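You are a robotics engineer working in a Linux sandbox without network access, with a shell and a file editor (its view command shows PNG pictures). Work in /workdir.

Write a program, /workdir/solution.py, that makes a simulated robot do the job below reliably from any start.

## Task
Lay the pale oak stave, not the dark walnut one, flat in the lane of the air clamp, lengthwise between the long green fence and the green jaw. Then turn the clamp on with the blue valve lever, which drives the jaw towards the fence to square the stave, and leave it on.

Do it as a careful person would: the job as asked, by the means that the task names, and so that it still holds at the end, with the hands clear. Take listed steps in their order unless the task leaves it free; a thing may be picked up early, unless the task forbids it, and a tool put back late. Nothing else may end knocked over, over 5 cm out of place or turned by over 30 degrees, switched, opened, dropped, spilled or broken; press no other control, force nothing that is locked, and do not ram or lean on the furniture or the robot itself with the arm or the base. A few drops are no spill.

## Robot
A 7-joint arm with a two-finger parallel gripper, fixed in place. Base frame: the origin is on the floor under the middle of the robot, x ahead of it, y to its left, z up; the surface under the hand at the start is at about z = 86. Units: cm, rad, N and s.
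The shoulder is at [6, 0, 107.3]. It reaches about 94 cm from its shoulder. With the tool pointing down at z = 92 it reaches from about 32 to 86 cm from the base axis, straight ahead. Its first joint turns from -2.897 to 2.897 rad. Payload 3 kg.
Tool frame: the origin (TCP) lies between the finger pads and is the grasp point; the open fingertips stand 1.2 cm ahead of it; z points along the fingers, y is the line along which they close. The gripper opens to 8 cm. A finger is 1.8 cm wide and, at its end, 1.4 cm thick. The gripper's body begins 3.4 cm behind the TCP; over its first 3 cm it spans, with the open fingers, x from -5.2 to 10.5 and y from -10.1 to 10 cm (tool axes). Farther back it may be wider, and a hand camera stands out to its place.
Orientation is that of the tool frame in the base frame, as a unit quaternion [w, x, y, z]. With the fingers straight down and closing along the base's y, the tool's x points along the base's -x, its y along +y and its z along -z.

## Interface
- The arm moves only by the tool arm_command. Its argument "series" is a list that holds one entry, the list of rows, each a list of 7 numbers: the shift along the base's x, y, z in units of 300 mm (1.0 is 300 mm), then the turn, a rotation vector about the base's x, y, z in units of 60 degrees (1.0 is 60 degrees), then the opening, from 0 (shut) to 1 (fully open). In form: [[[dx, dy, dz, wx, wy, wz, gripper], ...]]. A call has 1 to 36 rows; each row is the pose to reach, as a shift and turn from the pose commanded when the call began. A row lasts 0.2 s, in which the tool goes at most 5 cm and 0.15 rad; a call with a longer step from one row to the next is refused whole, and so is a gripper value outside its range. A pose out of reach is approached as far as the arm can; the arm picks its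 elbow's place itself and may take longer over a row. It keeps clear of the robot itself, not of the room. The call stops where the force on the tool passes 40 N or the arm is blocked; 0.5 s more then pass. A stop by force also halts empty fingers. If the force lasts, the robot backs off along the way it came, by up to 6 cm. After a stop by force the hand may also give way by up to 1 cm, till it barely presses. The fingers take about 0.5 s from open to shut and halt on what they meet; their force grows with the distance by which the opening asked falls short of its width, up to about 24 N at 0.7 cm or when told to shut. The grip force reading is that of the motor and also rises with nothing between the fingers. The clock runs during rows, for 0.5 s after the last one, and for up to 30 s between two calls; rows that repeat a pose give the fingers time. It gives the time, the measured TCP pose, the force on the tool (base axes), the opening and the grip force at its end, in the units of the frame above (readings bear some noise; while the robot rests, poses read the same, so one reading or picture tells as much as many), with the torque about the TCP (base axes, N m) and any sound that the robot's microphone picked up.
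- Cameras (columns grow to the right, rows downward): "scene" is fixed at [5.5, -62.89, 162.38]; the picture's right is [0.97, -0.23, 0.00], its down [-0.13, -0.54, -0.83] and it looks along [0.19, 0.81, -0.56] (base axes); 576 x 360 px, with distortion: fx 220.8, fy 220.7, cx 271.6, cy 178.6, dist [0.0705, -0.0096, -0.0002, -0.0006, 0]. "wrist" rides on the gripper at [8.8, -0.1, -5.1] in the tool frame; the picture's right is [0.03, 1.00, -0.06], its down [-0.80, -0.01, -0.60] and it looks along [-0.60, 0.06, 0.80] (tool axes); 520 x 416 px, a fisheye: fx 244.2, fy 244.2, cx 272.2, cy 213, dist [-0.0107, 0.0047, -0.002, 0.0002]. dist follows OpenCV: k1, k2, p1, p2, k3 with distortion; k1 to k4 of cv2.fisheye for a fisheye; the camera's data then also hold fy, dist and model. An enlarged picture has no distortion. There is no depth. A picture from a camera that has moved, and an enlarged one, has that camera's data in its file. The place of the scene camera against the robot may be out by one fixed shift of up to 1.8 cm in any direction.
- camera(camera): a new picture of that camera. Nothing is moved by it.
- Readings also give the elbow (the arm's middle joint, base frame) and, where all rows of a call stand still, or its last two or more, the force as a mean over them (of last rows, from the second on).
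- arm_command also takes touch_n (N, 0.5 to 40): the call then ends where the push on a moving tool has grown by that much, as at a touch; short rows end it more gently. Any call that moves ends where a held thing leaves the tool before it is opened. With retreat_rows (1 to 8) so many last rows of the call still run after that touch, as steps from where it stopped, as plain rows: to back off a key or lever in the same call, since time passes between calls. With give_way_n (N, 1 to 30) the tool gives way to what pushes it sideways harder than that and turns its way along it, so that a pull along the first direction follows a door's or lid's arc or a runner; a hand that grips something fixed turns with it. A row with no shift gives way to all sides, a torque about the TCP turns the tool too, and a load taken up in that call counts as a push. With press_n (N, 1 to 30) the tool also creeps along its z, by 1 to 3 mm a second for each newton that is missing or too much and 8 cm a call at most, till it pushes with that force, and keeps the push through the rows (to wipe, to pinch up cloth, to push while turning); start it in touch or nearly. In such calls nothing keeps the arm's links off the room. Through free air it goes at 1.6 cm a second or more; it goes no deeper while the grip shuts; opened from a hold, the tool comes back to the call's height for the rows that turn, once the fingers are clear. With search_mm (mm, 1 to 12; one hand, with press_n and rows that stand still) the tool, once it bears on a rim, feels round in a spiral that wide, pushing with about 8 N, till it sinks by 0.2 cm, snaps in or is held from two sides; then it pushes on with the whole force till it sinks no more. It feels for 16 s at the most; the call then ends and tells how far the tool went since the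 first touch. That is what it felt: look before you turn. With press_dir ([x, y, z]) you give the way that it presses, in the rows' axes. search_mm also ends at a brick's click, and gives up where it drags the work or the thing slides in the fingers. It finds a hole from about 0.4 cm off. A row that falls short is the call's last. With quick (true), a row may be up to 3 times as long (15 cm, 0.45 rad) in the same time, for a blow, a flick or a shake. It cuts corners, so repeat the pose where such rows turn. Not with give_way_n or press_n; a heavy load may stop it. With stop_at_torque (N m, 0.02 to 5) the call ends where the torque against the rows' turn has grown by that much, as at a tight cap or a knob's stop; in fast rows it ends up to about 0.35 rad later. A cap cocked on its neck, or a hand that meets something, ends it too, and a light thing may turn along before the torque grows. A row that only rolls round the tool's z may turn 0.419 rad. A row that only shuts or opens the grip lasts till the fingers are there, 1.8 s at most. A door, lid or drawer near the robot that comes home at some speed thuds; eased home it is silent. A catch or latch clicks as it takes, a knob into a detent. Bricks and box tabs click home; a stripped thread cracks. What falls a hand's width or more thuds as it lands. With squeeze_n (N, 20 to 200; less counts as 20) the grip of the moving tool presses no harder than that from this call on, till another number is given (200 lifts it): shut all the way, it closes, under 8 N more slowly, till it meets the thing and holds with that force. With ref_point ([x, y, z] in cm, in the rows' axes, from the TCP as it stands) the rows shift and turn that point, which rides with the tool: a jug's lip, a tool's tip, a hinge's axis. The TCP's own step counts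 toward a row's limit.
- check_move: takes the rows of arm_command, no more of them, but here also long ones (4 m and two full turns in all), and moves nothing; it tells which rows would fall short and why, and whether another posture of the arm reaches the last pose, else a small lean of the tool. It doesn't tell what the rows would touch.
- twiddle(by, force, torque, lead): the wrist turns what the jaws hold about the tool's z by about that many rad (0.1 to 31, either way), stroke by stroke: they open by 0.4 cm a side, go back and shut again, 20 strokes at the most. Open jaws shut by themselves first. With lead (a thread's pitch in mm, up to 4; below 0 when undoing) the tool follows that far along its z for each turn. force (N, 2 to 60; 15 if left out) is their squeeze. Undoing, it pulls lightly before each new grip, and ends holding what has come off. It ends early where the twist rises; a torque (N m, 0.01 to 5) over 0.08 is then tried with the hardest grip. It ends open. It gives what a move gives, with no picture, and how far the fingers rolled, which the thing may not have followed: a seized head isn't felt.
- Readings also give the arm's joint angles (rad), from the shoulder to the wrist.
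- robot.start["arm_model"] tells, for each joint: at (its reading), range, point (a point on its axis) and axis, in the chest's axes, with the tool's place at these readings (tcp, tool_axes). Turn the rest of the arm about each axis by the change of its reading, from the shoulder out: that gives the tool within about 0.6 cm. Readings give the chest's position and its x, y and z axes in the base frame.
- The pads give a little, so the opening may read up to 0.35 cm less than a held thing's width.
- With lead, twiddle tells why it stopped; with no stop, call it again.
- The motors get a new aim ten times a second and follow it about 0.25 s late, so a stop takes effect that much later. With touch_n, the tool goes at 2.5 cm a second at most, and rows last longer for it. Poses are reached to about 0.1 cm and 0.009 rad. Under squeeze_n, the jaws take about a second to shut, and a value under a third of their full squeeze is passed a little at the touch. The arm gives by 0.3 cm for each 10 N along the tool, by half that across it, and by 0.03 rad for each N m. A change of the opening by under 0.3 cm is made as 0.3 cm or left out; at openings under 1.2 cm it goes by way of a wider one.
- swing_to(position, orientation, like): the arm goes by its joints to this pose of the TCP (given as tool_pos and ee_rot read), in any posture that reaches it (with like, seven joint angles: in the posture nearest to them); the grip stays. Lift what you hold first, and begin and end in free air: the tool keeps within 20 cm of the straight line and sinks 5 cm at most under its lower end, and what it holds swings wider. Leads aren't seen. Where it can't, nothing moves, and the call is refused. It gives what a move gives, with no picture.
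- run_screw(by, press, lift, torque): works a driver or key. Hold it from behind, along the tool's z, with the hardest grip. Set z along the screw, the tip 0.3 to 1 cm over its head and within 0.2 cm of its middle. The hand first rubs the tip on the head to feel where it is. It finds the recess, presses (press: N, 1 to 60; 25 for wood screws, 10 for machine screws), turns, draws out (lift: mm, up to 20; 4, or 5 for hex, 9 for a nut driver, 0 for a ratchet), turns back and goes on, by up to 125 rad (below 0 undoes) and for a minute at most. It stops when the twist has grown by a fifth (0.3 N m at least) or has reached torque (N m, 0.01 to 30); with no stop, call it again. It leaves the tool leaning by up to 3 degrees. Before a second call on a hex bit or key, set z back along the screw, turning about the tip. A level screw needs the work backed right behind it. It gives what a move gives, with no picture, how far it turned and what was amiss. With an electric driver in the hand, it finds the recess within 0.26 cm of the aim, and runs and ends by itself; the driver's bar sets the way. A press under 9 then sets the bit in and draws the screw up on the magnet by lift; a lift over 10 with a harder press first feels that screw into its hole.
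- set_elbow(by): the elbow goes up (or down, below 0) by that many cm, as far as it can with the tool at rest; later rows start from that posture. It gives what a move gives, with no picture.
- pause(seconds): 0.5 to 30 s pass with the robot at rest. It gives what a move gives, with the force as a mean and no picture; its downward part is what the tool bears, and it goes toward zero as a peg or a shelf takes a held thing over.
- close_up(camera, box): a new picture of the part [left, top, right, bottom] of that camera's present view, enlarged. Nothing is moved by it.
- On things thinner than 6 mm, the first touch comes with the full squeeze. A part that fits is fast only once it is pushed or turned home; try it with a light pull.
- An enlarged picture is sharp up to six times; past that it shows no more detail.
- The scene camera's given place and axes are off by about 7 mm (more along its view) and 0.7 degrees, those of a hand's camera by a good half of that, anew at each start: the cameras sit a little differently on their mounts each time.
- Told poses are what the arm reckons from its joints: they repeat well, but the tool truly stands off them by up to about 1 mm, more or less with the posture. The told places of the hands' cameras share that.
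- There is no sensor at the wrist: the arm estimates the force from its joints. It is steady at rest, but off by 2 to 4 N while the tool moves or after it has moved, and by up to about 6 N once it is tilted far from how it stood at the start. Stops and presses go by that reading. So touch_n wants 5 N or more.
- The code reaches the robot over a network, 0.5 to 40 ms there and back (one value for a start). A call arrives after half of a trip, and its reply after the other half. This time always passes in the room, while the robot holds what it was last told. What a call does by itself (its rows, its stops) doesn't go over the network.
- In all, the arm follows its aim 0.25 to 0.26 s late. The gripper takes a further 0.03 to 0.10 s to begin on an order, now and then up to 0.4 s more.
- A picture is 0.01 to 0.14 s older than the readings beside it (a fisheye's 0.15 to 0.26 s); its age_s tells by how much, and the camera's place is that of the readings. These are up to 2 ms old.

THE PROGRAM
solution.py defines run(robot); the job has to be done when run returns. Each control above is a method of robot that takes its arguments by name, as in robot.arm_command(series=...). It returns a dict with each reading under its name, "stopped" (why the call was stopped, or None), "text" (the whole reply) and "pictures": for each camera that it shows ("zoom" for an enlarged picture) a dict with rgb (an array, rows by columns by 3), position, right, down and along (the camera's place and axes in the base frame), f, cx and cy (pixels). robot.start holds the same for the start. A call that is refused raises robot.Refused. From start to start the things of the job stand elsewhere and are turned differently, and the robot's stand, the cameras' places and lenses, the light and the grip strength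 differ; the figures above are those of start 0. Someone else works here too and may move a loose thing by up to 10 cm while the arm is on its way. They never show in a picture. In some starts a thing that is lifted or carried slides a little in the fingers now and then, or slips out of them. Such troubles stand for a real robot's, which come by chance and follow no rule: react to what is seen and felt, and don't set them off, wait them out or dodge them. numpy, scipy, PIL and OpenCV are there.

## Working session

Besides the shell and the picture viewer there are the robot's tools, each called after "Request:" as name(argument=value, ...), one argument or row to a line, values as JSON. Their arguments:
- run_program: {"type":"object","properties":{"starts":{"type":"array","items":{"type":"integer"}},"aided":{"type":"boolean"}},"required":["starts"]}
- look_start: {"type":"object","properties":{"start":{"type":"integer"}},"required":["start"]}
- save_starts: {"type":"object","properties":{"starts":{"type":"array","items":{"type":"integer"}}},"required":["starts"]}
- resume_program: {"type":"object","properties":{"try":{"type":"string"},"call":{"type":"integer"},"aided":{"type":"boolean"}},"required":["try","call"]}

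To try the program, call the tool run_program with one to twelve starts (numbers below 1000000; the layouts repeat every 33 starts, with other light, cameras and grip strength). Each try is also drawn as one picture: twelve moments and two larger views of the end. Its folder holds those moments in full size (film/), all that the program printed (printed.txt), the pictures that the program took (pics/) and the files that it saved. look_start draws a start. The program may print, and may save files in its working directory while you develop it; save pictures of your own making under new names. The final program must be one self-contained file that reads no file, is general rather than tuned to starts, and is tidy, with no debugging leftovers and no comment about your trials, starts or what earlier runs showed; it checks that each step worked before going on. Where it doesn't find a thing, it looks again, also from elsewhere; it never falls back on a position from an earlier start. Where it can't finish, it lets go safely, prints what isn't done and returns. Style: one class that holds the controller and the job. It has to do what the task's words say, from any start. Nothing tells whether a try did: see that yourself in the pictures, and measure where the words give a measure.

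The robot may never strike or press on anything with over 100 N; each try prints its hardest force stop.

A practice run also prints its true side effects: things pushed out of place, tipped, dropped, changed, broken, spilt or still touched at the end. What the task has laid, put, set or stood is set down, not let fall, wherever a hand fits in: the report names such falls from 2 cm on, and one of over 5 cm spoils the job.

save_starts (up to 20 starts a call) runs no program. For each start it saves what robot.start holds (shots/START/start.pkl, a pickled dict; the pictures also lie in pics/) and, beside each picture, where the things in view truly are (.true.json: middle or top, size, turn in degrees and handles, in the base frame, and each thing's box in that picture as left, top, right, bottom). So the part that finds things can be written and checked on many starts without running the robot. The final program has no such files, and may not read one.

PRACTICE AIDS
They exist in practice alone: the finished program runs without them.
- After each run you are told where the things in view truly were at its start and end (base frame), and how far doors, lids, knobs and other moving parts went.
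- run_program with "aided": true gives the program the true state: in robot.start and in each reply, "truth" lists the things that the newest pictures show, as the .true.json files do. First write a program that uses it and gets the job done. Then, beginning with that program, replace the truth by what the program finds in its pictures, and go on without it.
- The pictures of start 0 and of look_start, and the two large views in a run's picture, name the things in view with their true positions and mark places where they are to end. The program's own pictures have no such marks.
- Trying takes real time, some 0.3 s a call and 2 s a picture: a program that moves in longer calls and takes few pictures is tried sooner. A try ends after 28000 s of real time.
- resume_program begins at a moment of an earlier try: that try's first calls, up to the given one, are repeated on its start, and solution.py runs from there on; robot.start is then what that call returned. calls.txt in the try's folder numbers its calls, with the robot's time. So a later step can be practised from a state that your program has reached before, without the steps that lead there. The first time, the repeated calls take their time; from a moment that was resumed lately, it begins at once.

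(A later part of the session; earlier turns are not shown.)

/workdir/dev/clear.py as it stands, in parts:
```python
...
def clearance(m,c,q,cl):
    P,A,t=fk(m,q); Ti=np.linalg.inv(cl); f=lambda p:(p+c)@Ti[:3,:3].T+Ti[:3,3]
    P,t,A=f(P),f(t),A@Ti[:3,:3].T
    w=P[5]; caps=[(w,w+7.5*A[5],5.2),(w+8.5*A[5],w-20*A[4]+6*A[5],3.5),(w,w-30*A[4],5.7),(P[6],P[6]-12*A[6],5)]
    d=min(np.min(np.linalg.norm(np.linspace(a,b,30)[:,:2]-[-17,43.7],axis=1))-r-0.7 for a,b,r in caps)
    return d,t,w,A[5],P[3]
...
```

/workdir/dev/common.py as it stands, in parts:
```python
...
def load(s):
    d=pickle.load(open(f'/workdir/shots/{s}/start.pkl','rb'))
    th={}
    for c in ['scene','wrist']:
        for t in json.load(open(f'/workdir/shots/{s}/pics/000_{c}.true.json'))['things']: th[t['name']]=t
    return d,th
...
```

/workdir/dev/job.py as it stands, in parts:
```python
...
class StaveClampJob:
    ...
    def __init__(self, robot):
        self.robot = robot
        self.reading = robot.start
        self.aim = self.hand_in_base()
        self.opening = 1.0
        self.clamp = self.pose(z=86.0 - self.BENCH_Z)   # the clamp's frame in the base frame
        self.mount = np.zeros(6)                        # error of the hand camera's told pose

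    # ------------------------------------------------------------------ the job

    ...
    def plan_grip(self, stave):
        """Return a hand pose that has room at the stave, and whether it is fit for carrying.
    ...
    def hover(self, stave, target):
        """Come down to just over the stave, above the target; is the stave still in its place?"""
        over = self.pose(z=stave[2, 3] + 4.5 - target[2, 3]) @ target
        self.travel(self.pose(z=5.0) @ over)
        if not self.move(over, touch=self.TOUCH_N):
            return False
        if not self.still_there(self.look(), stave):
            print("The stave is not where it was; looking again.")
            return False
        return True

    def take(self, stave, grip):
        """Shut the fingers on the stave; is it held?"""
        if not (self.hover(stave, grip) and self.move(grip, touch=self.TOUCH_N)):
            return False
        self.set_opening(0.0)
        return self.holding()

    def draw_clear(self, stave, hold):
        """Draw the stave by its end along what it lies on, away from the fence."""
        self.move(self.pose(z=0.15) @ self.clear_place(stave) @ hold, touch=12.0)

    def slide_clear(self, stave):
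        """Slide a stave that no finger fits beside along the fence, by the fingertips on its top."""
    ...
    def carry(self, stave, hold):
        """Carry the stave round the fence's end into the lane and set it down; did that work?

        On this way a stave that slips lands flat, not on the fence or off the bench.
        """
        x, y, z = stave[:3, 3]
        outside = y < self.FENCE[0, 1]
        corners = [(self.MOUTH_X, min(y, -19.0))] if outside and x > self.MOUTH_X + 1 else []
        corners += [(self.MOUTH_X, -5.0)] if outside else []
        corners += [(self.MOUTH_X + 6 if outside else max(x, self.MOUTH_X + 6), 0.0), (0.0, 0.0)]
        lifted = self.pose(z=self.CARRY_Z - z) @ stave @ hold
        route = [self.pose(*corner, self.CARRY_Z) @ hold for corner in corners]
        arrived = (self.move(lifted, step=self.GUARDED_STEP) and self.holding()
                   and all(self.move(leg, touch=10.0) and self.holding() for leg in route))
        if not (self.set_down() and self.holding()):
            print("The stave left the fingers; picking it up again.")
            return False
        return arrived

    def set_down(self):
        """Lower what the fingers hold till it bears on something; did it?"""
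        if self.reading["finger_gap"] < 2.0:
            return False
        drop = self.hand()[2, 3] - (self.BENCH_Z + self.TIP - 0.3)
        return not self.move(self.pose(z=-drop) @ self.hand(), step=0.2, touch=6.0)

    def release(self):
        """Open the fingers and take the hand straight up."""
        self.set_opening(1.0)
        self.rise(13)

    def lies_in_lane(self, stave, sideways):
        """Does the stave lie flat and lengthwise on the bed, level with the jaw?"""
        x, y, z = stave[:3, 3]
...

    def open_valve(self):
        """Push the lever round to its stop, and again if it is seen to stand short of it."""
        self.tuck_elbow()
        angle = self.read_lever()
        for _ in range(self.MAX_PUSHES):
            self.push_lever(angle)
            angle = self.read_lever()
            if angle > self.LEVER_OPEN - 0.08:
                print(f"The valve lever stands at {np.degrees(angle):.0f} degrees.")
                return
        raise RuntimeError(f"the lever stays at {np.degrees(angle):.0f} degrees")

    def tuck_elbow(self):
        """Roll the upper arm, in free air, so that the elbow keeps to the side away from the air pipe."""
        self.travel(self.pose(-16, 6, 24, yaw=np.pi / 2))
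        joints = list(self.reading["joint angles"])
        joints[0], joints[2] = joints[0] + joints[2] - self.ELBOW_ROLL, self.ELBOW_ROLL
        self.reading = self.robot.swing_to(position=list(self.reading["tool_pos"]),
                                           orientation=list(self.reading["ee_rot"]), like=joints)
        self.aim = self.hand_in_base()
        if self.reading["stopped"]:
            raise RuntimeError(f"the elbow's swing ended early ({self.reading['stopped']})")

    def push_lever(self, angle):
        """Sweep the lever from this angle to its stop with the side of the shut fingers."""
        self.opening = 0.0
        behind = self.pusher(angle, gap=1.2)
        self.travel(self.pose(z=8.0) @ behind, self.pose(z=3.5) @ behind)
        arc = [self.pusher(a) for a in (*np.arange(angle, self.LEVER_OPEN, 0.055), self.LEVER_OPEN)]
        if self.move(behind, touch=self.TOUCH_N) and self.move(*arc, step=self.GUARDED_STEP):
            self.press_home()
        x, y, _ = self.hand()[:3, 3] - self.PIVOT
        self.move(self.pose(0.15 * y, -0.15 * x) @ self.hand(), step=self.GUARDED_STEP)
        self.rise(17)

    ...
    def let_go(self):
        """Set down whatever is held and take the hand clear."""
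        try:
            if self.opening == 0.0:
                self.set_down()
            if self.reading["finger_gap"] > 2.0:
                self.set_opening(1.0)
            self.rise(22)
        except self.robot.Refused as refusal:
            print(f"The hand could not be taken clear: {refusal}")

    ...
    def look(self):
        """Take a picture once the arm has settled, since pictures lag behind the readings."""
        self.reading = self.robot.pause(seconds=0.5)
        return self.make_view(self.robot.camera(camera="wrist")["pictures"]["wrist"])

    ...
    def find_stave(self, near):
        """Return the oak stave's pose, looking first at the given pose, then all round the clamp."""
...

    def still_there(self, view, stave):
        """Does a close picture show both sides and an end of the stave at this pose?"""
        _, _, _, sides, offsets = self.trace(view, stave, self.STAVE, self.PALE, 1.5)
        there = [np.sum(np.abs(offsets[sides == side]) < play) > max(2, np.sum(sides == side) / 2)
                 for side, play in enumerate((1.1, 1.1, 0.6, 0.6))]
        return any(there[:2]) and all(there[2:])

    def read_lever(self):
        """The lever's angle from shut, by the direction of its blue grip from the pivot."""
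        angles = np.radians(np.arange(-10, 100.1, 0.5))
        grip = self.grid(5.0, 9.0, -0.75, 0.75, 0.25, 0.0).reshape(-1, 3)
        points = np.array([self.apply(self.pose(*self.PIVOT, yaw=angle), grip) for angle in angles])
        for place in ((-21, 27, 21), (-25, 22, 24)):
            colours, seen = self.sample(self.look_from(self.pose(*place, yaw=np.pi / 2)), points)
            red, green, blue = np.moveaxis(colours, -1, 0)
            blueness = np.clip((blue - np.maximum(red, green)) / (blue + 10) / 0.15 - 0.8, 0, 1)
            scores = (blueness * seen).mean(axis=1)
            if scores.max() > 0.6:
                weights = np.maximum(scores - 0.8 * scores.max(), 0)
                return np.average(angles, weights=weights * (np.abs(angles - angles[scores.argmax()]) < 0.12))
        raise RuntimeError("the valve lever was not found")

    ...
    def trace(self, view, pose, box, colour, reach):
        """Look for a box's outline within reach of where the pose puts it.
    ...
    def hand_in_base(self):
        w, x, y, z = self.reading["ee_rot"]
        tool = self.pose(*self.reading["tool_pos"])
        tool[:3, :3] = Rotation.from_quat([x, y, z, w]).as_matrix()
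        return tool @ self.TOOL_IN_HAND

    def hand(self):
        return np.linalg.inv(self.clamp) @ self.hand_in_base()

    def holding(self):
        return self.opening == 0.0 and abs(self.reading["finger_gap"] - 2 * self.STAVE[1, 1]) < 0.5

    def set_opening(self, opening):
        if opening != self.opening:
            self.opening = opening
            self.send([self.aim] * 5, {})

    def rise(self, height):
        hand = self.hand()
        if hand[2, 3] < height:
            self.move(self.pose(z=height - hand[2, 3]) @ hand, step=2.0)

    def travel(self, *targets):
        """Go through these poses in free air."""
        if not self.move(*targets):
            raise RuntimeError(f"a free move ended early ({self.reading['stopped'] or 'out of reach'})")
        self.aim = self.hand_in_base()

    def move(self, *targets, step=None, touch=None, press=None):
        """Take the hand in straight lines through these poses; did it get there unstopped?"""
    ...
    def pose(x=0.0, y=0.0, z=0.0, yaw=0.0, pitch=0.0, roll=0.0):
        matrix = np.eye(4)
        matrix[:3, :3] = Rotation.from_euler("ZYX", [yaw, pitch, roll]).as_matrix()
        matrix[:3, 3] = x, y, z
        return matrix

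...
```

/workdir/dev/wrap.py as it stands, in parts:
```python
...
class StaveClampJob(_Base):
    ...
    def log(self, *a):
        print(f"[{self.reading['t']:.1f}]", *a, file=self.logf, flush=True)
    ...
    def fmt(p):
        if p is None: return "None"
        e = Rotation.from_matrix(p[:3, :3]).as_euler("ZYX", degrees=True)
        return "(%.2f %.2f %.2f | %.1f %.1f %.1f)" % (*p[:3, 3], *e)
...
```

```bash
cd /workdir && python3 - <<'EOF'
s=open('dev/job.py').read()
a=s.index("    def open_valve(self):"); b=s.index("    def push_lever(self, angle):")
s=s[:a]+'''    def open_valve(self):
        """Push the lever round to its stop, and again if it is seen to stand short of it."""
        angle = self.read_lever()
        for _ in range(self.MAX_PUSHES):
            self.tuck_elbow()
            self.push_lever(angle)
            angle = self.read_lever()
            if angle > self.LEVER_OPEN - 0.08:
                print(f"The valve lever stands at {np.degrees(angle):.0f} degrees.")
                return
        raise RuntimeError(f"the lever stays at {np.degrees(angle):.0f} degrees")

    def tuck_elbow(self):
        """Roll the upper arm, in free air, so that the elbow keeps away from the air pipe's side."""
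        self.travel(self.pose(-9, 6, 24, yaw=np.pi / 2))
        joints = list(self.reading["joint angles"])
        joints[0], joints[2] = joints[0] + joints[2] - self.ELBOW_ROLL, self.ELBOW_ROLL
        try:
            self.reading = self.robot.swing_to(position=list(self.reading["tool_pos"]),
                                               orientation=list(self.reading["ee_rot"]), like=joints)
        except self.robot.Refused:
            self.reading = self.robot.set_elbow(by=20.0)
        self.aim = self.hand_in_base()
        if self.reading["stopped"]:
            raise RuntimeError(f"the elbow's swing ended early ({self.reading['stopped']})")

'''+s[b:]
open('dev/job.py','w').write(s)
EOF
cat > dev/scen.py <<'EOF'

_Logged = StaveClampJob
class StaveClampJob(_Logged):
    """Practice only: leaves the stave in awkward places first, to exercise the recovery."""
    drops = DROPS
    def carry(self, stave, hold):
        if not self.drops: return super().carry(stave, hold)
        x, y, yaw = self.drops.pop(0)
        self.move(self.pose(z=8 - stave[2, 3]) @ stave @ hold, step=1.5)
        if self.holding(): self.move(self.pose(x, y, 8, yaw) @ hold, self.pose(x, y, 3, yaw) @ hold, step=2)
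        self.log("SCENARIO drop", x, y, yaw); self.set_opening(1.0); self.release()
        s = self.find_stave(self.pose(x, y))
        for _ in range(4):
            grip, bal = self.plan_grip(s)
            if grip is None: self.slide_clear(s)
            elif self.take(s, grip):
                h = np.linalg.inv(s) @ grip
                if bal:
                    print("drop", x, y, yaw, "seen", self.fmt(s), "carried", super().carry(s, h)); return False
                self.draw_clear(s, h); s = self.hand() @ np.linalg.inv(h)
            self.release(); s = self.find_stave(s)
        print("drop", x, y, yaw, "NOT recovered"); return False
EOF
cat dev/job.py dev/wrap.py dev/scen.py | sed 's/= DROPS/= [(-27,0,0.1),(-34,-2,0),(-38,-11,0),(-22,0,-0.15),(-6,3,0.1)]/' > solution.py; grep -H "spot_stave" runs/011_start13/log.txt runs/015_start{6,17,1006}/log.txt runs/013_start4/log.txt | cut -c1-100
```

```text
runs/011_start13/log.txt:[30.5] spot_stave => (-15.19 -22.46 -0.50 | 3.7 0.0 0.0) base (73.83 13.10 
runs/011_start13/log.txt:[38.3] spot_stave => (-17.75 -26.68 -0.50 | 3.3 0.0 0.0) base (74.74 8.25 8
runs/011_start13/log.txt:[95.6] spot_stave => (-0.15 0.14 1.50 | -0.3 0.0 0.0) base (69.97 39.97 89.
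runs/015_start6/log.txt:[34.4] spot_stave => (-14.20 -21.75 -0.50 | -23.5 0.0 0.0) base (71.04 16.86
runs/015_start6/log.txt:[44.5] spot_stave => (-19.72 -24.71 -0.50 | -23.2 0.0 0.0) base (68.85 10.99
runs/015_start6/log.txt:[101.3] spot_stave => (0.03 0.05 1.50 | 0.0 0.0 0.0) base (67.33 42.63 88.94
runs/015_start6/log.txt:[136.2] spot_stave => (-0.02 0.04 1.50 | 0.0 0.0 0.0) base (67.30 42.59 88.9
runs/015_start17/log.txt:[34.8] spot_stave => (-14.00 -18.17 -0.50 | 2.6 0.0 0.0) base (70.39 14.32 
runs/015_start17/log.txt:[44.6] spot_stave => (-21.59 -17.24 -0.50 | 2.4 0.0 0.0) base (64.03 10.06 
runs/015_start17/log.txt:[66.3] spot_stave => (-28.94 -21.10 -0.50 | -0.1 0.0 0.0) base (60.99 2.33 
runs/015_start17/log.txt:[116.9] spot_stave => (0.08 -0.03 1.50 | -0.0 0.0 0.0) base (69.17 37.25 88
runs/015_start17/log.txt:[152.0] spot_stave => (0.02 -0.05 1.50 | 0.0 0.0 0.0) base (69.14 37.20 88.
runs/015_start1006/log.txt:[34.9] spot_stave => (-14.44 -20.20 -0.50 | 6.2 0.0 0.0) base (61.99 22.7
runs/015_start1006/log.txt:[57.4] spot_stave => (-29.01 -21.00 -0.50 | 0.3 0.0 0.0) base (52.83 11.3
runs/015_start1006/log.txt:[90.4] spot_stave => (-37.22 -3.64 -0.50 | -3.4 0.0 0.0) base (34.43 16.8
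runs/015_start1006/log.txt:[109.9] spot_stave => (-36.43 -4.19 0.51 | -5.4 -5.0 -0.0) base (35.37 17
runs/015_start1006/log.txt:[147.4] spot_stave => (-0.11 -0.02 1.50 | -0.3 0.0 0.0) base (56.57 46.88
runs/015_start1006/log.txt:[183.0] spot_stave => (-0.13 -0.04 1.50 | -0.4 0.0 0.0) base (56.58 46.85
runs/013_start4/log.txt:[30.2] spot_stave => (-15.65 -20.98 -0.50 | 3.4 0.0 0.0) base (68.88 14.53 8
runs/013_start4/log.txt:[38.5] spot_stave => (-15.15 -27.38 -0.50 | 2.0 0.0 0.0) base (73.65 10.24 8
runs/013_start4/log.txt:[97.5] spot_stave => (0.03 -0.03 1.50 | -0.2 0.0 0.0) base (65.86 40.53 90.4
```

Request:
run_program(
  starts=[28,26],
)

```text
start 28: the program ran to its end; ended at 387 s after 213 calls; force stops 0; side effects: none; picture: runs/019_start28/film.png
truly, at the start (base frame, cm): oak stave middle [66.4, 22.1, 87.7], turned 46.0 degrees; air clamp bed top [58.1, 48.4, 88.2], turned 49.0 degrees; air clamp valve middle [28.9, 59.8, 97.2], turned to 0.0 degrees (shut 0.0, open 90.0)
truly, at the end (base frame, cm): oak stave middle [58.1, 48.4, 89.7], turned 49.0 degrees; air clamp bed top [58.1, 48.4, 88.2], turned 49.0 degrees; air clamp valve middle [22.7, 59.4, 97.2], turned to 90.0 degrees (shut 0.0, open 90.0); air clamp jaw middle [49.8, 55.6, 90.1], slid to 0.0 (shut 0.0, open 11.0)
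truly, parts that move: air clamp valve turns from 0 (shut) to 90 (open) degrees: 0 at the start, 0 to 90 on the way, 90 at the end; air clamp jaw slides from 0 (shut) to 110 (open) mm: 0 at the start, 0 to 0 on the way, 0 at the end; stave tenons drawer slides from 0 (shut) to 408 (open) mm: 0 at the start, 0 to 0 on the way, 0 at the end
drop -27 0 0.1 seen (-27.05 -0.01 1.32 | 0.9 -6.8 0.0) carried True
drop -34 -2 0 seen (-33.74 -2.03 0.78 | 1.0 -5.3 0.0) carried True
drop -38 -11 0 seen (-37.90 -10.76 -0.50 | 2.0 0.0 0.0) carried True
drop -22 0 -0.15 seen (-22.00 0.04 1.50 | -8.3 0.0 0.0) carried True
drop -6 3 0.1 seen (-6.03 -0.02 1.50 | 0.2 0.0 0.0) carried True
The valve lever stands at 90 degrees.
The stave lies in the lane, 0.0 cm along and -0.0 cm across from its middle. The jaw has advanced by 0.5 cm.

start 26: the program ran to its end; ended at 390 s after 212 calls; force stops 0; side effects: none; picture: runs/019_start26/film.png
truly, at the start (base frame, cm): oak stave middle [69.8, 16.5, 87.6], turned 46.0 degrees; air clamp bed top [65.2, 46.4, 88.1], turned 44.0 degrees; air clamp valve middle [37.2, 60.5, 97.1], turned to 0.0 degrees (shut 0.0, open 90.0); air clamp jaw middle [57.6, 54.4, 90.0], slid to 0.0 (shut 0.0, open 11.0)
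truly, at the end (base frame, cm): oak stave middle [65.3, 46.4, 89.6], turned 44.0 degrees; air clamp bed top [65.2, 46.4, 88.1], turned 44.0 degrees; air clamp valve middle [31.0, 60.6, 97.1], turned to 90.0 degrees (shut 0.0, open 90.0); air clamp jaw middle [57.6, 54.4, 90.0], slid to 0.0 (shut 0.0, open 11.0)
truly, parts that move: air clamp valve turns from 0 (shut) to 90 (open) degrees: 0 at the start, 0 to 90 on the way, 90 at the end; air clamp jaw slides from 0 (shut) to 110 (open) mm: 0 at the start, 0 to 0 on the way, 0 at the end; stave tenons drawer slides from 0 (shut) to 408 (open) mm: 0 at the start, 0 to 0 on the way, 0 at the end
drop -27 0 0.1 seen (-27.14 0.22 1.26 | 1.1 -7.2 0.0) carried True
drop -34 -2 0 seen (-33.66 -2.47 0.74 | 7.2 -4.9 0.0) carried True
drop -38 -11 0 seen (-37.97 -10.67 -0.50 | -0.7 0.0 0.0) carried True
drop -22 0 -0.15 seen (-21.91 -0.06 1.50 | -8.3 0.0 0.0) carried True
drop -6 3 0.1 seen (-5.96 -0.08 1.50 | -0.1 0.0 0.0) carried True
The valve lever stands at 89 degrees.
The stave lies in the lane, 0.0 cm along and -0.1 cm across from its middle. The jaw has advanced by 0.3 cm.
```

```bash
cd /workdir && grep -v "match_stave\|  align" runs/015_start1006/log.txt | awk -F'[][]' '$2>66 && $2<142' | cut -c1-260; python3 - <<'EOF'
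import sys,pickle; sys.path.insert(0,'dev')
from clear import *
np.set_printoptions(precision=2,suppress=True,linewidth=200)
m,c,J=pickle.load(open(f'runs/015_start1006/joints.pkl','rb'))
for t,q,cl in J:
    if 68<t<130:
        d,tcp,w,a,e=clearance(m,np.array(c),q,cl); print('%.0f'%t,np.array(q),tcp.round(0),e.round(0), (np.linalg.inv(cl)@[6,0,107,1])[:2])
EOF
```

```text
[67.3]   send 5 {} op 0.0 -> True (-29.02 -20.98 -0.51 | 0.3 -0.0 0.1) F [-0.  -0.6  2. ] gap 6.01 37.9 None 
[67.3] take => True 
[69.6]   send 9 {} op 0.0 -> True (-29.08 -21.00 2.97 | 0.3 0.2 -0.1) F [ 0.6 -0.  -4.6] gap 5.98 36.5 None 
[73.9]   send 19 {'touch_n': 10.0} op 0.0 -> True (-38.03 -21.01 3.00 | 0.3 0.1 0.0) F [ 1.2 -0.6 -3.7] gap 5.98 37.7 None 
[81.2]   send 34 {'touch_n': 10.0} op 0.0 -> True (-38.00 -5.01 3.01 | 0.3 0.1 0.0) F [ 1.1 -1.3 -3.9] gap 5.98 37.0 None 
[82.9]   send 17 {'touch_n': 10.0} op 0.0 -> False (-36.98 -3.95 2.92 | -0.1 0.6 0.1) F [-2.5  0.2 -2.6] gap 5.98 37.4 stopped in row 6: the force on the tool changed by as much as was asked; the commanded pose now lies on the row's line, as far along as the t
[84.0]   send 22 {'touch_n': 6.0} op 0.0 -> False (-36.99 -3.97 2.79 | -0.1 0.3 0.1) F [-3.3 -2.  -4.4] gap 5.98 36.9 stopped in row 3: the force on the tool changed by as much as was asked; the commanded pose now lies on the row's line, as far along as the to
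[84.0] set_down => True 
[84.0] carry => False 
[86.2]   send 5 {} op 1.0 -> True (-36.99 -3.97 2.80 | -0.1 0.4 0.0) F [ 1.3 -1.4 -0.7] gap 7.98 0.1 None 
[88.1]   send 7 {} op 1.0 -> True (-36.87 -3.98 13.05 | -0.1 -0.0 -0.3) F [ 0.7 -0.  -0.3] gap 7.98 0.1 None 
[89.4]   send 4 {} op 1.0 -> True (-33.83 -3.98 19.99 | 0.5 16.9 -0.1) F [ 2.  -0.2 -0.6] gap 7.98 0.0 None 
[89.4] look 9 (-33.83 -3.98 19.99 | 0.5 16.9 -0.1)
[90.4] spot_stave => (-37.22 -3.64 -0.50 | -3.4 0.0 0.0) base (34.43 16.88 86.54 | 44.6 0.0 0.0)
[90.4] plan_grip => ['(-37.22 -3.64 -0.40 | -3.4 0.0 0.0)', True] 
[92.0]   send 4 {} op 1.0 -> True (-37.27 -3.70 9.09 | -3.6 0.2 0.1) F [ 1.1 -0.5  0. ] gap 7.98 0.0 None 
[95.0]   send 12 {'touch_n': 7.0} op 1.0 -> True (-37.16 -3.60 3.93 | -3.6 -0.1 -0.3) F [ 1.2 -0.6  0.7] gap 7.98 0.0 None 
[95.0] look 10 (-37.16 -3.60 3.93 | -3.6 -0.1 -0.3)
[96.0] still_there => True 
[96.0] hover => True 
[98.5]   send 10 {'touch_n': 7.0} op 1.0 -> True (-37.15 -3.61 -0.46 | -3.6 -0.1 -0.3) F [ 0.6 -1.2 -0.9] gap 7.98 0.0 None 
[100.2]   send 5 {} op 0.0 -> True (-37.17 -3.60 -0.45 | -3.5 -0.2 -0.2) F [-0.1 -0.8 -0.2] gap 6.01 38.5 None 
[100.2] take => True 
[102.6]   send 9 {} op 0.0 -> True (-37.22 -3.60 3.00 | -3.5 -0.1 -0.3) F [ 0.9 -0.9 -4.7] gap 6.01 38.0 None 
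[103.9]   send 14 {'touch_n': 10.0} op 0.0 -> False (-35.95 -2.75 3.21 | -2.6 -0.2 -0.3) F [ 1.2 -0.5  0. ] gap 0.0 29.2 stopped in row 5: the held thing left the tool; the commanded pose is now the measured one 
[103.9] set_down => False 
[103.9] carry => False 
[105.9]   send 5 {} op 1.0 -> True (-36.01 -2.82 3.19 | -2.6 -0.2 -0.3) F [ 0.9 -1.  -1. ] gap 7.97 0.0 None 
[107.6]   send 6 {} op 1.0 -> True (-36.07 -2.80 12.91 | -2.6 -0.1 -0.3) F [ 0.3 -0.4 -0.8] gap 7.97 0.1 None 
[108.9]   send 4 {} op 1.0 -> True (-34.09 -2.80 19.98 | -0.0 17.1 -0.2) F [2.1 0.1 0. ] gap 7.97 0.0 None 
[108.9] look 11 (-34.09 -2.80 19.98 | -0.0 17.1 -0.2)
[109.9] spot_stave => (-36.43 -4.19 0.51 | -5.4 -5.0 -0.0) base (35.37 17.10 87.55 | 42.6 -5.0 0.0)
[109.9] plan_grip => ['(-36.44 -4.19 0.61 | -5.4 -5.0 -0.0)', True] 
[111.7]   send 5 {} op 1.0 -> True (-36.43 -4.14 10.00 | -5.3 -4.9 0.3) F [ 0.5 -1.2 -0.6] gap 7.97 0.1 None 
[114.4]   send 11 {'touch_n': 7.0} op 1.0 -> True (-36.36 -4.18 5.02 | -5.8 -4.6 -0.1) F [ 0.2 -0.8 -0.7] gap 7.97 0.0 None 
[114.4] look 12 (-36.36 -4.18 5.02 | -5.8 -4.6 -0.1)
[115.4] still_there => True 
[115.4] hover => True 
[118.0]   send 10 {'touch_n': 7.0} op 1.0 -> True (-36.37 -4.21 0.59 | -5.8 -4.6 -0.1) F [ 1.5 -0.  -0.2] gap 7.97 0.1 None 
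[119.7]   send 5 {} op 0.0 -> True (-36.42 -4.20 0.58 | -5.7 -4.8 0.1) F [0.4 0.1 1.2] gap 6.01 38.0 None 
[119.7] take => True 
[121.4]   send 6 {} op 0.0 -> True (-36.41 -4.22 3.11 | -5.8 -4.7 -0.1) F [-0.1  1.1 -4.7] gap 6.01 38.1 None 
[124.8]   send 14 {'touch_n': 10.0} op 0.0 -> True (-32.00 -0.04 3.07 | -0.5 0.1 0.2) F [ 0.6 -0.2 -3.4] gap 6.01 37.9 None 
[132.5]   send 36 {'touch_n': 10.0} op 0.0 -> True (-14.04 -0.04 3.04 | -0.5 0.1 0.2) F [ 1.3 -0.1 -4.1] gap 6.01 38.0 None 
[138.8]   send 29 {'touch_n': 10.0} op 0.0 -> True (0.01 -0.03 3.08 | -0.5 0.1 0.2) F [-0.2 -0.8 -3.9] gap 6.01 37.8 None 
[141.4]   send 23 {'touch_n': 6.0} op 0.0 -> False (0.03 -0.01 1.75 | -0.4 0.3 -0.1) F [ 0.6 -0.1 -2.8] gap 6.01 37.8 stopped in row 10: the force on the tool changed by as much as was asked; the commanded pose now lies on the row's line, as far along as the t
[141.4] set_down => True 
[141.4] carry => True 
70 [ 0.45  0.09 -0.2   2.46  0.03  0.59 -0.63] [-29. -21.   3.] [-59.   0.  51.] [-68.79   6.2 ]
74 [ 0.37 -0.09 -0.27  2.69 -0.04  0.54 -0.7 ] [-38. -21.   3.] [-65.   2.  52.] [-68.79   6.2 ]
81 [ 0.55 -0.33 -0.08  2.94 -0.05  0.53 -0.32] [-38.  -5.   3.] [-71.   6.  53.] [-68.79   6.2 ]
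83 [ 0.57 -0.3  -0.05  2.92 -0.04  0.53 -0.28] [-37.  -4.   3.] [-70.   6.  53.] [-68.79   6.2 ]
84 [ 0.57 -0.3  -0.05  2.92 -0.03  0.52 -0.29] [-37.  -4.   3.] [-70.   6.  53.] [-68.79   6.2 ]
86 [ 0.57 -0.3  -0.05  2.92 -0.03  0.52 -0.29] [-37.  -4.   3.] [-70.   6.  53.] [-68.79   6.2 ]
88 [ 0.56 -0.58 -0.04  2.83 -0.03  0.9  -0.28] [-37.  -4.  13.] [-79.   9.  51.] [-68.79   6.2 ]
89 [ 0.56 -0.38  0.03  2.43 -0.07  1.38 -0.24] [-34.  -4.  20.] [-73.   8.  53.] [-68.79   6.2 ]
92 [ 0.55 -0.51 -0.02  2.89 -0.01  0.77 -0.23] [-37.  -4.   9.] [-77.   8.  52.] [-68.79   6.2 ]
95 [ 0.55 -0.35 -0.01  2.93 -0.01  0.56 -0.23] [-37.  -4.   4.] [-72.   7.  53.] [-68.79   6.2 ]
98 [ 0.54 -0.18 -0.01  2.94 -0.01  0.38 -0.23] [-37.  -4.  -0.] [-66.   5.  53.] [-68.79   6.2 ]
100 [ 0.55 -0.18 -0.01  2.95 -0.01  0.38 -0.23] [-37.  -4.  -0.] [-67.   5.  53.] [-68.79   6.2 ]
103 [ 0.54 -0.32 -0.01  2.94 -0.01  0.52 -0.23] [-37.  -4.   3.] [-71.   7.  53.] [-68.79   6.2 ]
104 [ 0.56 -0.29  0.01  2.91 -0.    0.52 -0.22] [-36.  -3.   3.] [-70.   7.  53.] [-68.79   6.2 ]
106 [ 0.56 -0.3   0.01  2.91 -0.    0.52 -0.22] [-36.  -3.   3.] [-70.   7.  53.] [-68.79   6.2 ]
108 [ 0.56 -0.56  0.01  2.82  0.    0.89 -0.22] [-36.  -3.  13.] [-78.   9.  51.] [-68.79   6.2 ]
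109 [ 0.56 -0.4   0.06  2.44 -0.05  1.38 -0.22] [-34.  -3.  20.] [-73.   8.  53.] [-68.79   6.2 ]
112 [ 0.53 -0.54 -0.02  2.91  0.03  0.69 -0.24] [-36.  -4.  10.] [-78.   9.  52.] [-68.79   6.2 ]
114 [ 0.53 -0.39 -0.01  2.95  0.03  0.5  -0.24] [-36.  -4.   5.] [-73.   7.  53.] [-68.79   6.2 ]
118 [ 0.54 -0.21 -0.01  2.96  0.04  0.31 -0.25] [-36.  -4.   1.] [-68.   6.  53.] [-68.79   6.2 ]
120 [ 0.55 -0.21 -0.02  2.97  0.05  0.31 -0.26] [-36.  -4.   1.] [-68.   6.  53.] [-68.79   6.2 ]
121 [ 0.53 -0.32 -0.01  2.96  0.04  0.41 -0.24] [-36.  -4.   3.] [-71.   7.  53.] [-68.79   6.2 ]
125 [ 0.6  -0.19  0.07  2.81  0.04  0.53 -0.19] [-32.  -0.   3.] [-67.   6.  53.] [-68.79   6.2 ]
```

View /workdir/runs/015_start1006/film.png

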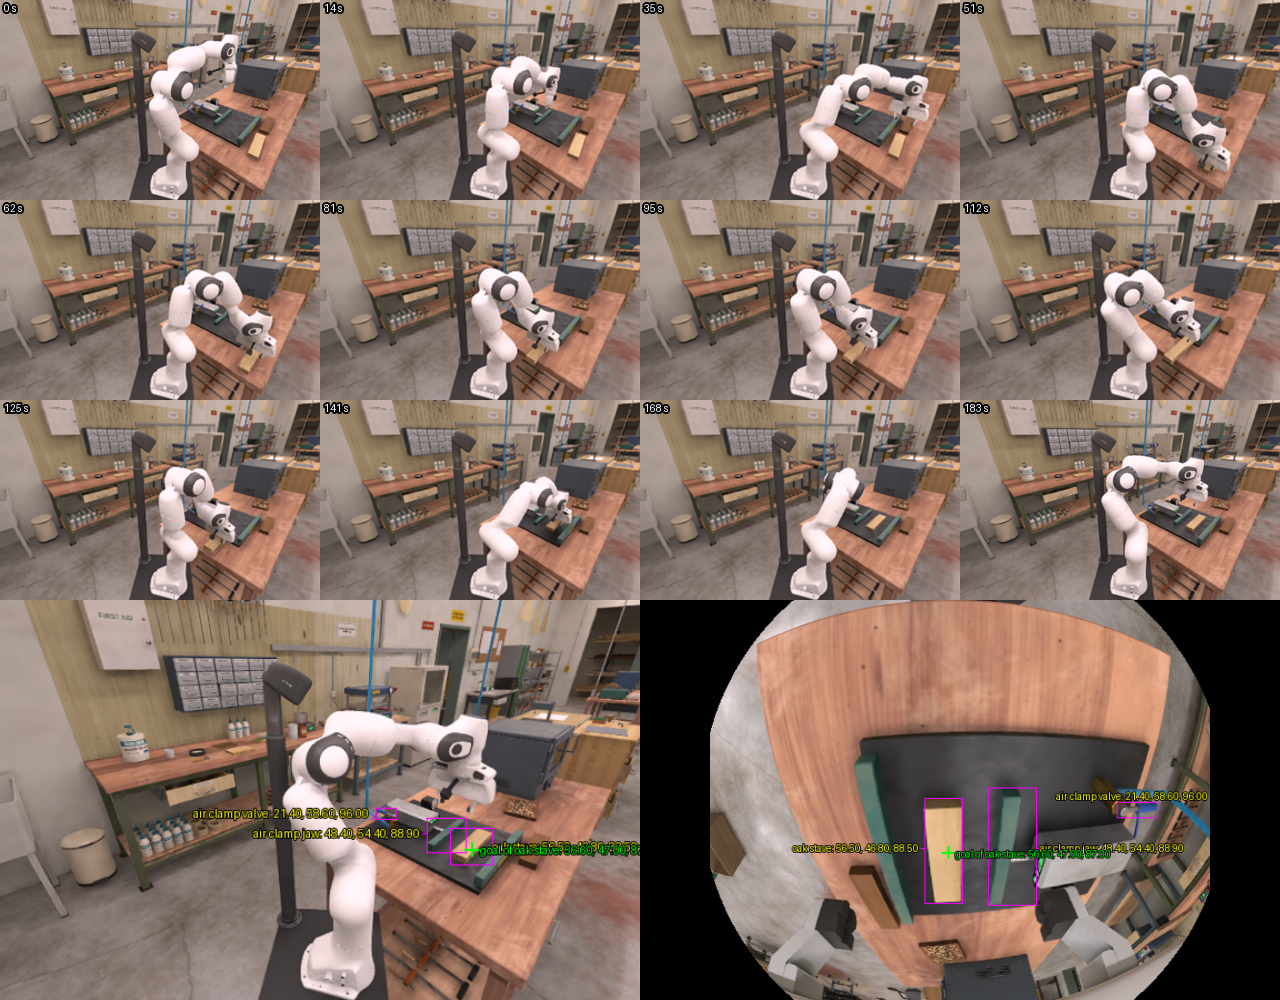

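```bash
cd /workdir && python3 - <<'EOF'
s=open('dev/job.py').read()
s=s.replace('''        if not (self.set_down() and self.holding()):
''','''        if not arrived and self.holding():
            print("The carried stave met something; setting it down to grip it afresh.")
            self.move(self.pose(-1.0) @ self.hand(), step=self.GUARDED_STEP)
        if not (self.set_down() and self.holding()):
''')
s=s.replace("step=0.2, touch=6.0)","step=0.15, touch=11.0)")
open('dev/job.py','w').write(s)
EOF
cat > dev/scen2.py <<'EOF'

_Logged = StaveClampJob
class StaveClampJob(_Logged):
    """Practice only: pushes the stave against the fence first, to exercise the fallback."""
    def lay_stave(self):
        s = self.find_stave(self.pose(-15, -20)); x, y = s[:2, 3]; self.opening = 0.0; Q = np.pi / 2
        self.travel(self.pose(x, y - 5.5, 10, Q)); self.move(self.pose(x, y - 5.5, 1, Q), step=1.5)
        self.move(self.pose(x, -19.7, 1, Q), touch=9); self.move(self.pose(x, -22, 1, Q)); self.rise(10)
        self.travel(self.pose(x - 17, -15.9, 10)); self.move(self.pose(x - 17, -15.9, 1), step=1.5)
        self.move(self.pose(-23.2, -15.9, 1), touch=9); self.move(self.pose(-25, -15.9, 1)); self.rise(10); self.opening = 1.0
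        super().lay_stave()
EOF
cat dev/job.py dev/wrap.py dev/scen2.py > solution.py
```

```text
(no output)
```

Request:
run_program(
  starts=[28,26],
)

```text
start 28: the program ran to its end; ended at 249 s after 142 calls; force stops 12, the hardest at 54 N; side effects: none; picture: runs/020_start28/film.png
truly, at the start (base frame, cm): oak stave middle [66.4, 22.1, 87.7], turned 46.0 degrees; air clamp bed top [58.1, 48.4, 88.2], turned 49.0 degrees; air clamp valve middle [28.9, 59.8, 97.2], turned to 0.0 degrees (shut 0.0, open 90.0)
truly, at the end (base frame, cm): oak stave middle [63.9, 31.0, 87.7], turned 49.0 degrees; air clamp bed top [58.1, 48.4, 88.2], turned 49.0 degrees; air clamp valve middle [28.9, 59.8, 97.2], turned to 0.0 degrees (shut 0.0, open 90.0); air clamp jaw middle [49.8, 55.6, 90.1], slid to 0.0 (shut 0.0, open 11.0); walnut stave middle [89.1, 47.0, 87.7], turned 45.0 degrees; stave tenons drawer middle [65.0, 41.1, 67.8], slid to 0.0 (shut 0.0, open 40.8)
truly, parts that move: air clamp valve turns from 0 (shut) to 90 (open) degrees: 0 at the start, 0 to 0 on the way, 0 at the end; air clamp jaw slides from 0 (shut) to 110 (open) mm: 0 at the start, 0 to 0 on the way, 0 at the end; stave tenons drawer slides from 0 (shut) to 408 (open) mm: 0 at the start, 0 to 0 on the way, 0 at the end
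The stave is not where it was; looking again.
The stave is not where it was; looking again.
The stave is not where it was; looking again.
The stave is not where it was; looking again.
The stave is not where it was; looking again.
The stave is not where it was; looking again.
The stave is not where it was; looking again.
The stave is not where it was; looking again.
The stave is not where it was; looking again.
The stave is not where it was; looking again.
The stave is not where it was; looking again.
The stave is not where it was; looking again.
Stopped: the stave would not stay in the fingers or in the lane. Not done: lay the oak stave in the lane; turn the valve on; confirm the result

start 26: the program ran to its end; ended at 175 s after 88 calls; force stops 0; side effects: none; picture: runs/020_start26/film.png
truly, at the start (base frame, cm): oak stave middle [69.8, 16.5, 87.6], turned 46.0 degrees; air clamp bed top [65.2, 46.4, 88.1], turned 44.0 degrees; air clamp valve middle [37.2, 60.5, 97.1], turned to 0.0 degrees (shut 0.0, open 90.0); air clamp jaw middle [57.6, 54.4, 90.0], slid to 0.0 (shut 0.0, open 11.0)
truly, at the end (base frame, cm): oak stave middle [65.1, 46.4, 89.6], turned 44.0 degrees; air clamp bed top [65.2, 46.4, 88.1], turned 44.0 degrees; air clamp valve middle [31.0, 60.6, 97.1], turned to 90.0 degrees (shut 0.0, open 90.0); air clamp jaw middle [57.6, 54.4, 90.0], slid to 0.0 (shut 0.0, open 11.0)
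truly, parts that move: air clamp valve turns from 0 (shut) to 90 (open) degrees: 0 at the start, 0 to 90 on the way, 90 at the end; air clamp jaw slides from 0 (shut) to 110 (open) mm: 0 at the start, 0 to 0 on the way, 0 at the end; stave tenons drawer slides from 0 (shut) to 408 (open) mm: 0 at the start, 0 to 0 on the way, 0 at the end
The valve lever stands at 89 degrees.
The stave lies in the lane, -0.0 cm along and -0.1 cm across from its middle. The jaw has advanced by 0.3 cm.
```

```bash
cd /workdir && grep -v "match_stave\|  align" runs/020_start28/log.txt | awk '/plan_grip/{n++} n>=1&&n<=2' | cut -c1-200 | head -40;  grep -h "spot_stave\|plan_grip" runs/020_start2[68]/log.txt | cut -c1-80
```

```text
[62.5] plan_grip => [None, False] 
[64.3]   send 5 {} op 0.0 -> True (-12.24 -15.82 9.03 | 0.1 0.1 0.0) F [-0.5 -0.7  0. ] gap 0.0 16.2 None 
[67.2]   send 12 {'touch_n': 7.0} op 0.0 -> True (-12.24 -15.73 4.03 | 0.0 0.1 0.0) F [ 0.2 -0.8  1.3] gap 0.0 16.4 None 
[67.2] look 7 (-12.24 -15.73 4.03 | 0.0 0.1 0.0)
[68.2] still_there => False 
[68.2] hover => False 
[68.2] slide_clear => None 
[74.5]   send 5 {} op 1.0 -> False (-12.33 -17.50 4.12 | -1.0 -0.4 -0.9) F [  6.4 -34.1  -1. ] gap 7.18 0.0 None 
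[75.4]   send 6 {} op 1.0 -> False (-12.40 -17.49 4.16 | -1.6 -0.5 -1.8) F [ 0.3 -4.6 -2. ] gap 7.07 0.0 stopped in row 2: the force on the tool passed its limit at 53 N (the readings are from after t
[77.1]   send 6 {} op 1.0 -> True (-9.26 -15.70 20.16 | 0.3 17.4 0.5) F [-0.7 -0.7  1.1] gap 8.01 0.1 None 
[77.1] look 8 (-9.26 -15.70 20.16 | 0.3 17.4 0.5)
[78.1] spot_stave => (-9.24 -15.76 -0.50 | 0.1 0.0 0.0) base (63.97 30.84 87.74 | 48.7 0.0 0.0)
[78.1] plan_grip => [None, False] 
[79.7]   send 4 {} op 0.0 -> True (-12.32 -15.76 8.97 | 0.1 0.2 0.1) F [0.8 0.4 1.4] gap 0.0 16.5 None 
[82.4]   send 11 {'touch_n': 7.0} op 0.0 -> True (-12.18 -15.69 3.98 | 0.1 -0.4 -0.0) F [-0.7 -0.7  1.3] gap 0.0 16.4 None 
[82.4] look 9 (-12.18 -15.69 3.98 | 0.1 -0.4 -0.0)
[83.5] still_there => False 
[83.5] hover => False 
[83.5] slide_clear => None 
[89.8]   send 5 {} op 1.0 -> False (-12.27 -17.49 4.07 | -0.9 -0.5 -0.7) F [  6.2 -33.2  -2.1] gap 7.18 0.0 None 
[90.6]   send 6 {} op 1.0 -> False (-12.34 -17.59 4.16 | -1.0 -0.4 -1.8) F [ 0.2 -0.8  0.1] gap 7.15 0.0 stopped in row 2: the force on the tool passed its limit at 53 N (the readings are from after t
[92.4]   send 6 {} op 1.0 -> True (-9.29 -15.62 20.04 | 0.3 17.0 0.7) F [ 0.  -1.1 -0.1] gap 8.01 0.0 None 
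[92.4] look 10 (-9.29 -15.62 20.04 | 0.3 17.0 0.7)
[93.4] spot_stave => (-9.24 -15.77 -0.50 | 0.0 0.0 0.0) base (63.97 30.84 87.74 | 48.7 0.0 0.0)
[28.7] spot_stave => (-17.27 -24.83 -0.50 | 2.2 0.0 0.0) base (69.80 16.44 87.61
[63.8] spot_stave => None 
[66.7] spot_stave => (-22.60 -20.39 -0.50 | 14.2 0.0 0.0) base (62.87 15.99 87.6
[66.7] plan_grip => ['(-31.32 -22.59 -0.40 | 14.2 0.0 0.0)', np.False_] 
[87.2] spot_stave => (-28.91 -21.03 -0.50 | 0.3 0.0 0.0) base (58.74 11.18 87.61
[87.2] plan_grip => ['(-28.91 -21.03 -0.40 | 0.3 0.0 0.0)', True] 
[138.7] spot_stave => (-0.06 -0.01 1.50 | 0.3 0.0 0.0) base (65.19 46.28 89.61 |
[175.0] spot_stave => (-0.04 -0.05 1.50 | 0.3 0.0 0.0) base (65.23 46.27 89.61 |
[29.1] spot_stave => (-14.32 -23.54 -0.50 | -3.1 0.0 0.0) base (66.45 21.89 87.7
[62.5] spot_stave => (-9.24 -15.78 -0.50 | 0.0 0.0 0.0) base (63.98 30.83 87.74 
[62.5] plan_grip => [None, False] 
[78.1] spot_stave => (-9.24 -15.76 -0.50 | 0.1 0.0 0.0) base (63.97 30.84 87.74 
[78.1] plan_grip => [None, False] 
[93.4] spot_stave => (-9.24 -15.77 -0.50 | 0.0 0.0 0.0) base (63.97 30.84 87.74 
[93.4] plan_grip => [None, False] 
[108.8] spot_stave => (-9.24 -15.75 -0.50 | 0.1 0.0 0.0) base (63.96 30.85 87.74
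[108.8] plan_grip => [None, False] 
[124.3] spot_stave => (-9.23 -15.77 -0.50 | 0.1 0.0 0.0) base (63.98 30.85 87.74
[124.3] plan_grip => [None, False] 
[139.5] spot_stave => (-9.26 -15.75 -0.50 | 0.1 0.0 0.0) base (63.95 30.83 87.74
[139.5] plan_grip => [None, False] 
[155.0] spot_stave => (-9.26 -15.77 -0.50 | 0.1 0.0 0.0) base (63.96 30.82 87.74
[155.0] plan_grip => [None, False] 
[170.2] spot_stave => (-9.26 -15.76 -0.50 | 0.1 0.0 0.0) base (63.95 30.84 87.74
[170.2] plan_grip => [None, False] 
[185.4] spot_stave => (-9.23 -15.75 -0.50 | 0.1 0.0 0.0) base (63.97 30.86 87.74
[185.4] plan_grip => [None, False] 
[200.9] spot_stave => (-9.26 -15.75 -0.50 | 0.1 0.0 0.0) base (63.95 30.84 87.74
[200.9] plan_grip => [None, False] 
[216.3] spot_stave => (-9.25 -15.78 -0.50 | 0.1 0.0 0.0) base (63.97 30.82 87.74
[216.3] plan_grip => [None, False] 
[231.7] spot_stave => (-9.23 -15.77 -0.50 | 0.1 0.0 0.0) base (63.98 30.84 87.74
[231.7] plan_grip => [None, False] 
[247.2] spot_stave => (-9.25 -15.77 -0.50 | 0.1 0.0 0.0) base (63.96 30.83 87.74
```

```bash
cd /workdir && grep -B6 "spot_stave => None" runs/020_start26/log.txt | cut -c1-200; python3 - <<'EOF'
s=open('dev/job.py').read()
s=s.replace('''        if not self.still_there(self.look(), stave):
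            print("The stave is not where it was; looking again.")
            return False
        return True
''','''        confirmed = self.doubted is not None and np.linalg.norm((stave - self.doubted)[:3, 3]) < 0.4
        if confirmed or self.still_there(self.look(), stave):
            self.doubted = None
            return True
        print("The stave is not seen where it was; looking again.")
        self.doubted = stave
        return False
''')
s=s.replace('''# error of the hand camera's told pose
''','''# error of the hand camera's told pose
        self.doubted = None                             # where a close look last missed the stave
''')
s=s.replace('''    def release(self):
        """Open the fingers and take the hand straight up."""
        self.set_opening(1.0)
        self.rise(13)
''','''    def release(self):
        """Free what the fingers hold and go straight up; empty fingers open only up there."""
        if self.reading["finger_gap"] > 2.0:
            self.set_opening(1.0)
        self.rise(13)
        self.opening = 1.0
''')
s=s.replace('''            if self.reading["finger_gap"] > 2.0:
                self.set_opening(1.0)
            self.rise(22)
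''','''            self.release()
            self.rise(22)
''')
a=s.index("    def still_there("); b=s.index("    def read_lever(")
s=s[:a]+'''    def still_there(self, view, stave):
        """Does a close picture show the stave's sides, and its ends if in view, at this pose?"""
        _, _, _, sides, offsets = self.trace(view, stave, self.STAVE, self.PALE, 1.5)
        there = np.abs(offsets) < np.where(sides < 2, 1.1, 0.6)
        return {2, 3} <= set(sides) and all(there[sides == side].mean() > 0.5 for side in set(sides))

'''+s[b:]
open('dev/job.py','w').write(s)
EOF
cat dev/job.py dev/wrap.py dev/scen2.py > solution.py; ls runs/020_start26/pics | grep png | head -12
```

```text
[63.8]   align [-22.4  -20.4   -0.5    0.26   0.     0.  ] -> [-22.706 -20.389  -0.202   0.248  -0.004   0.   ] [nan  1.  1.  1.] 
[63.8]   align [-22.71 -20.39  -0.5    0.25   0.     0.  ] -> [-22.55  -20.357  -0.5     0.248   0.      0.   ] [nan  1.  1.  1.] 
[63.8]   align [-22.8  -20.4    0.5    0.26   0.     0.  ] -> [-22.688 -20.385  -0.213   0.248  -0.001   0.   ] [nan  1.  1.  1.] 
[63.8]   align [-22.69 -20.39  -0.5    0.25   0.     0.  ] -> [-22.55  -20.357  -0.5     0.248   0.      0.   ] [nan  1.  1.  1.] 
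[63.8]   align [-23.2  -20.4    1.5    0.26   0.     0.  ] -> [-22.699 -20.387  -0.201   0.248  -0.002   0.   ] [nan  1.  1.  1.] 
[63.8]   align [-22.7  -20.39  -0.5    0.25   0.     0.  ] -> [-22.551 -20.358  -0.5     0.248   0.      0.   ] [nan  1.  1.  1.] 
[63.8] spot_stave => None 
000_scene.png
000_wrist.png
005_wrist.png
008_wrist.png
012_wrist.png
021_wrist.png
039_wrist.png
043_wrist.png
046_wrist.png
051_wrist.png
062_wrist.png
067_wrist.png
```

Request:
run_program(
  starts=[28,14],
)

```text
start 28: the program ran to its end; ended at 194 s after 98 calls; force stops 0; side effects: none; picture: runs/021_start28/film.png
truly, at the start (base frame, cm): oak stave middle [66.4, 22.1, 87.7], turned 46.0 degrees; air clamp bed top [58.1, 48.4, 88.2], turned 49.0 degrees; air clamp valve middle [28.9, 59.8, 97.2], turned to 0.0 degrees (shut 0.0, open 90.0)
truly, at the end (base frame, cm): oak stave middle [58.1, 48.3, 89.7], turned 49.0 degrees; air clamp bed top [58.1, 48.4, 88.2], turned 49.0 degrees; air clamp valve middle [22.7, 59.4, 97.2], turned to 90.0 degrees (shut 0.0, open 90.0); air clamp jaw middle [49.8, 55.6, 90.1], slid to 0.0 (shut 0.0, open 11.0)
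truly, parts that move: air clamp valve turns from 0 (shut) to 90 (open) degrees: 0 at the start, 0 to 90 on the way, 90 at the end; air clamp jaw slides from 0 (shut) to 110 (open) mm: 0 at the start, 0 to 0 on the way, 0 at the end; stave tenons drawer slides from 0 (shut) to 408 (open) mm: 0 at the start, 0 to 0 on the way, 0 at the end
The valve lever stands at 90 degrees.
The stave lies in the lane, -0.1 cm along and -0.1 cm across from its middle. The jaw has advanced by 0.5 cm.

start 14: the program ran to its end; ended at 168 s after 85 calls; force stops 1, the hardest at 52 N; side effects: none; picture: runs/021_start14/film.png
truly, at the start (base frame, cm): oak stave middle [70.9, 13.0, 87.8], turned 44.0 degrees; air clamp bed top [69.6, 39.9, 88.3], turned 40.0 degrees; air clamp valve middle [42.6, 55.9, 97.3], turned to 0.0 degrees (shut 0.0, open 90.0)
truly, at the end (base frame, cm): oak stave middle [69.6, 39.8, 89.8], turned 39.0 degrees; air clamp bed top [69.6, 39.9, 88.3], turned 40.0 degrees; air clamp valve middle [36.5, 56.5, 97.3], turned to 90.0 degrees (shut 0.0, open 90.0); air clamp jaw middle [62.6, 48.3, 90.1], slid to 0.0 (shut 0.0, open 11.0)
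truly, parts that move: air clamp valve turns from 0 (shut) to 90 (open) degrees: 0 at the start, 0 to 90 on the way, 90 at the end; air clamp jaw slides from 0 (shut) to 110 (open) mm: 0 at the start, 0 to 0 on the way, 0 at the end; stave tenons drawer slides from 0 (shut) to 408 (open) mm: 0 at the start, 0 to 0 on the way, 0 at the end
The valve lever stands at 89 degrees.
The stave lies in the lane, -0.1 cm along and -0.1 cm across from its middle. The jaw has advanced by 0.3 cm.
```

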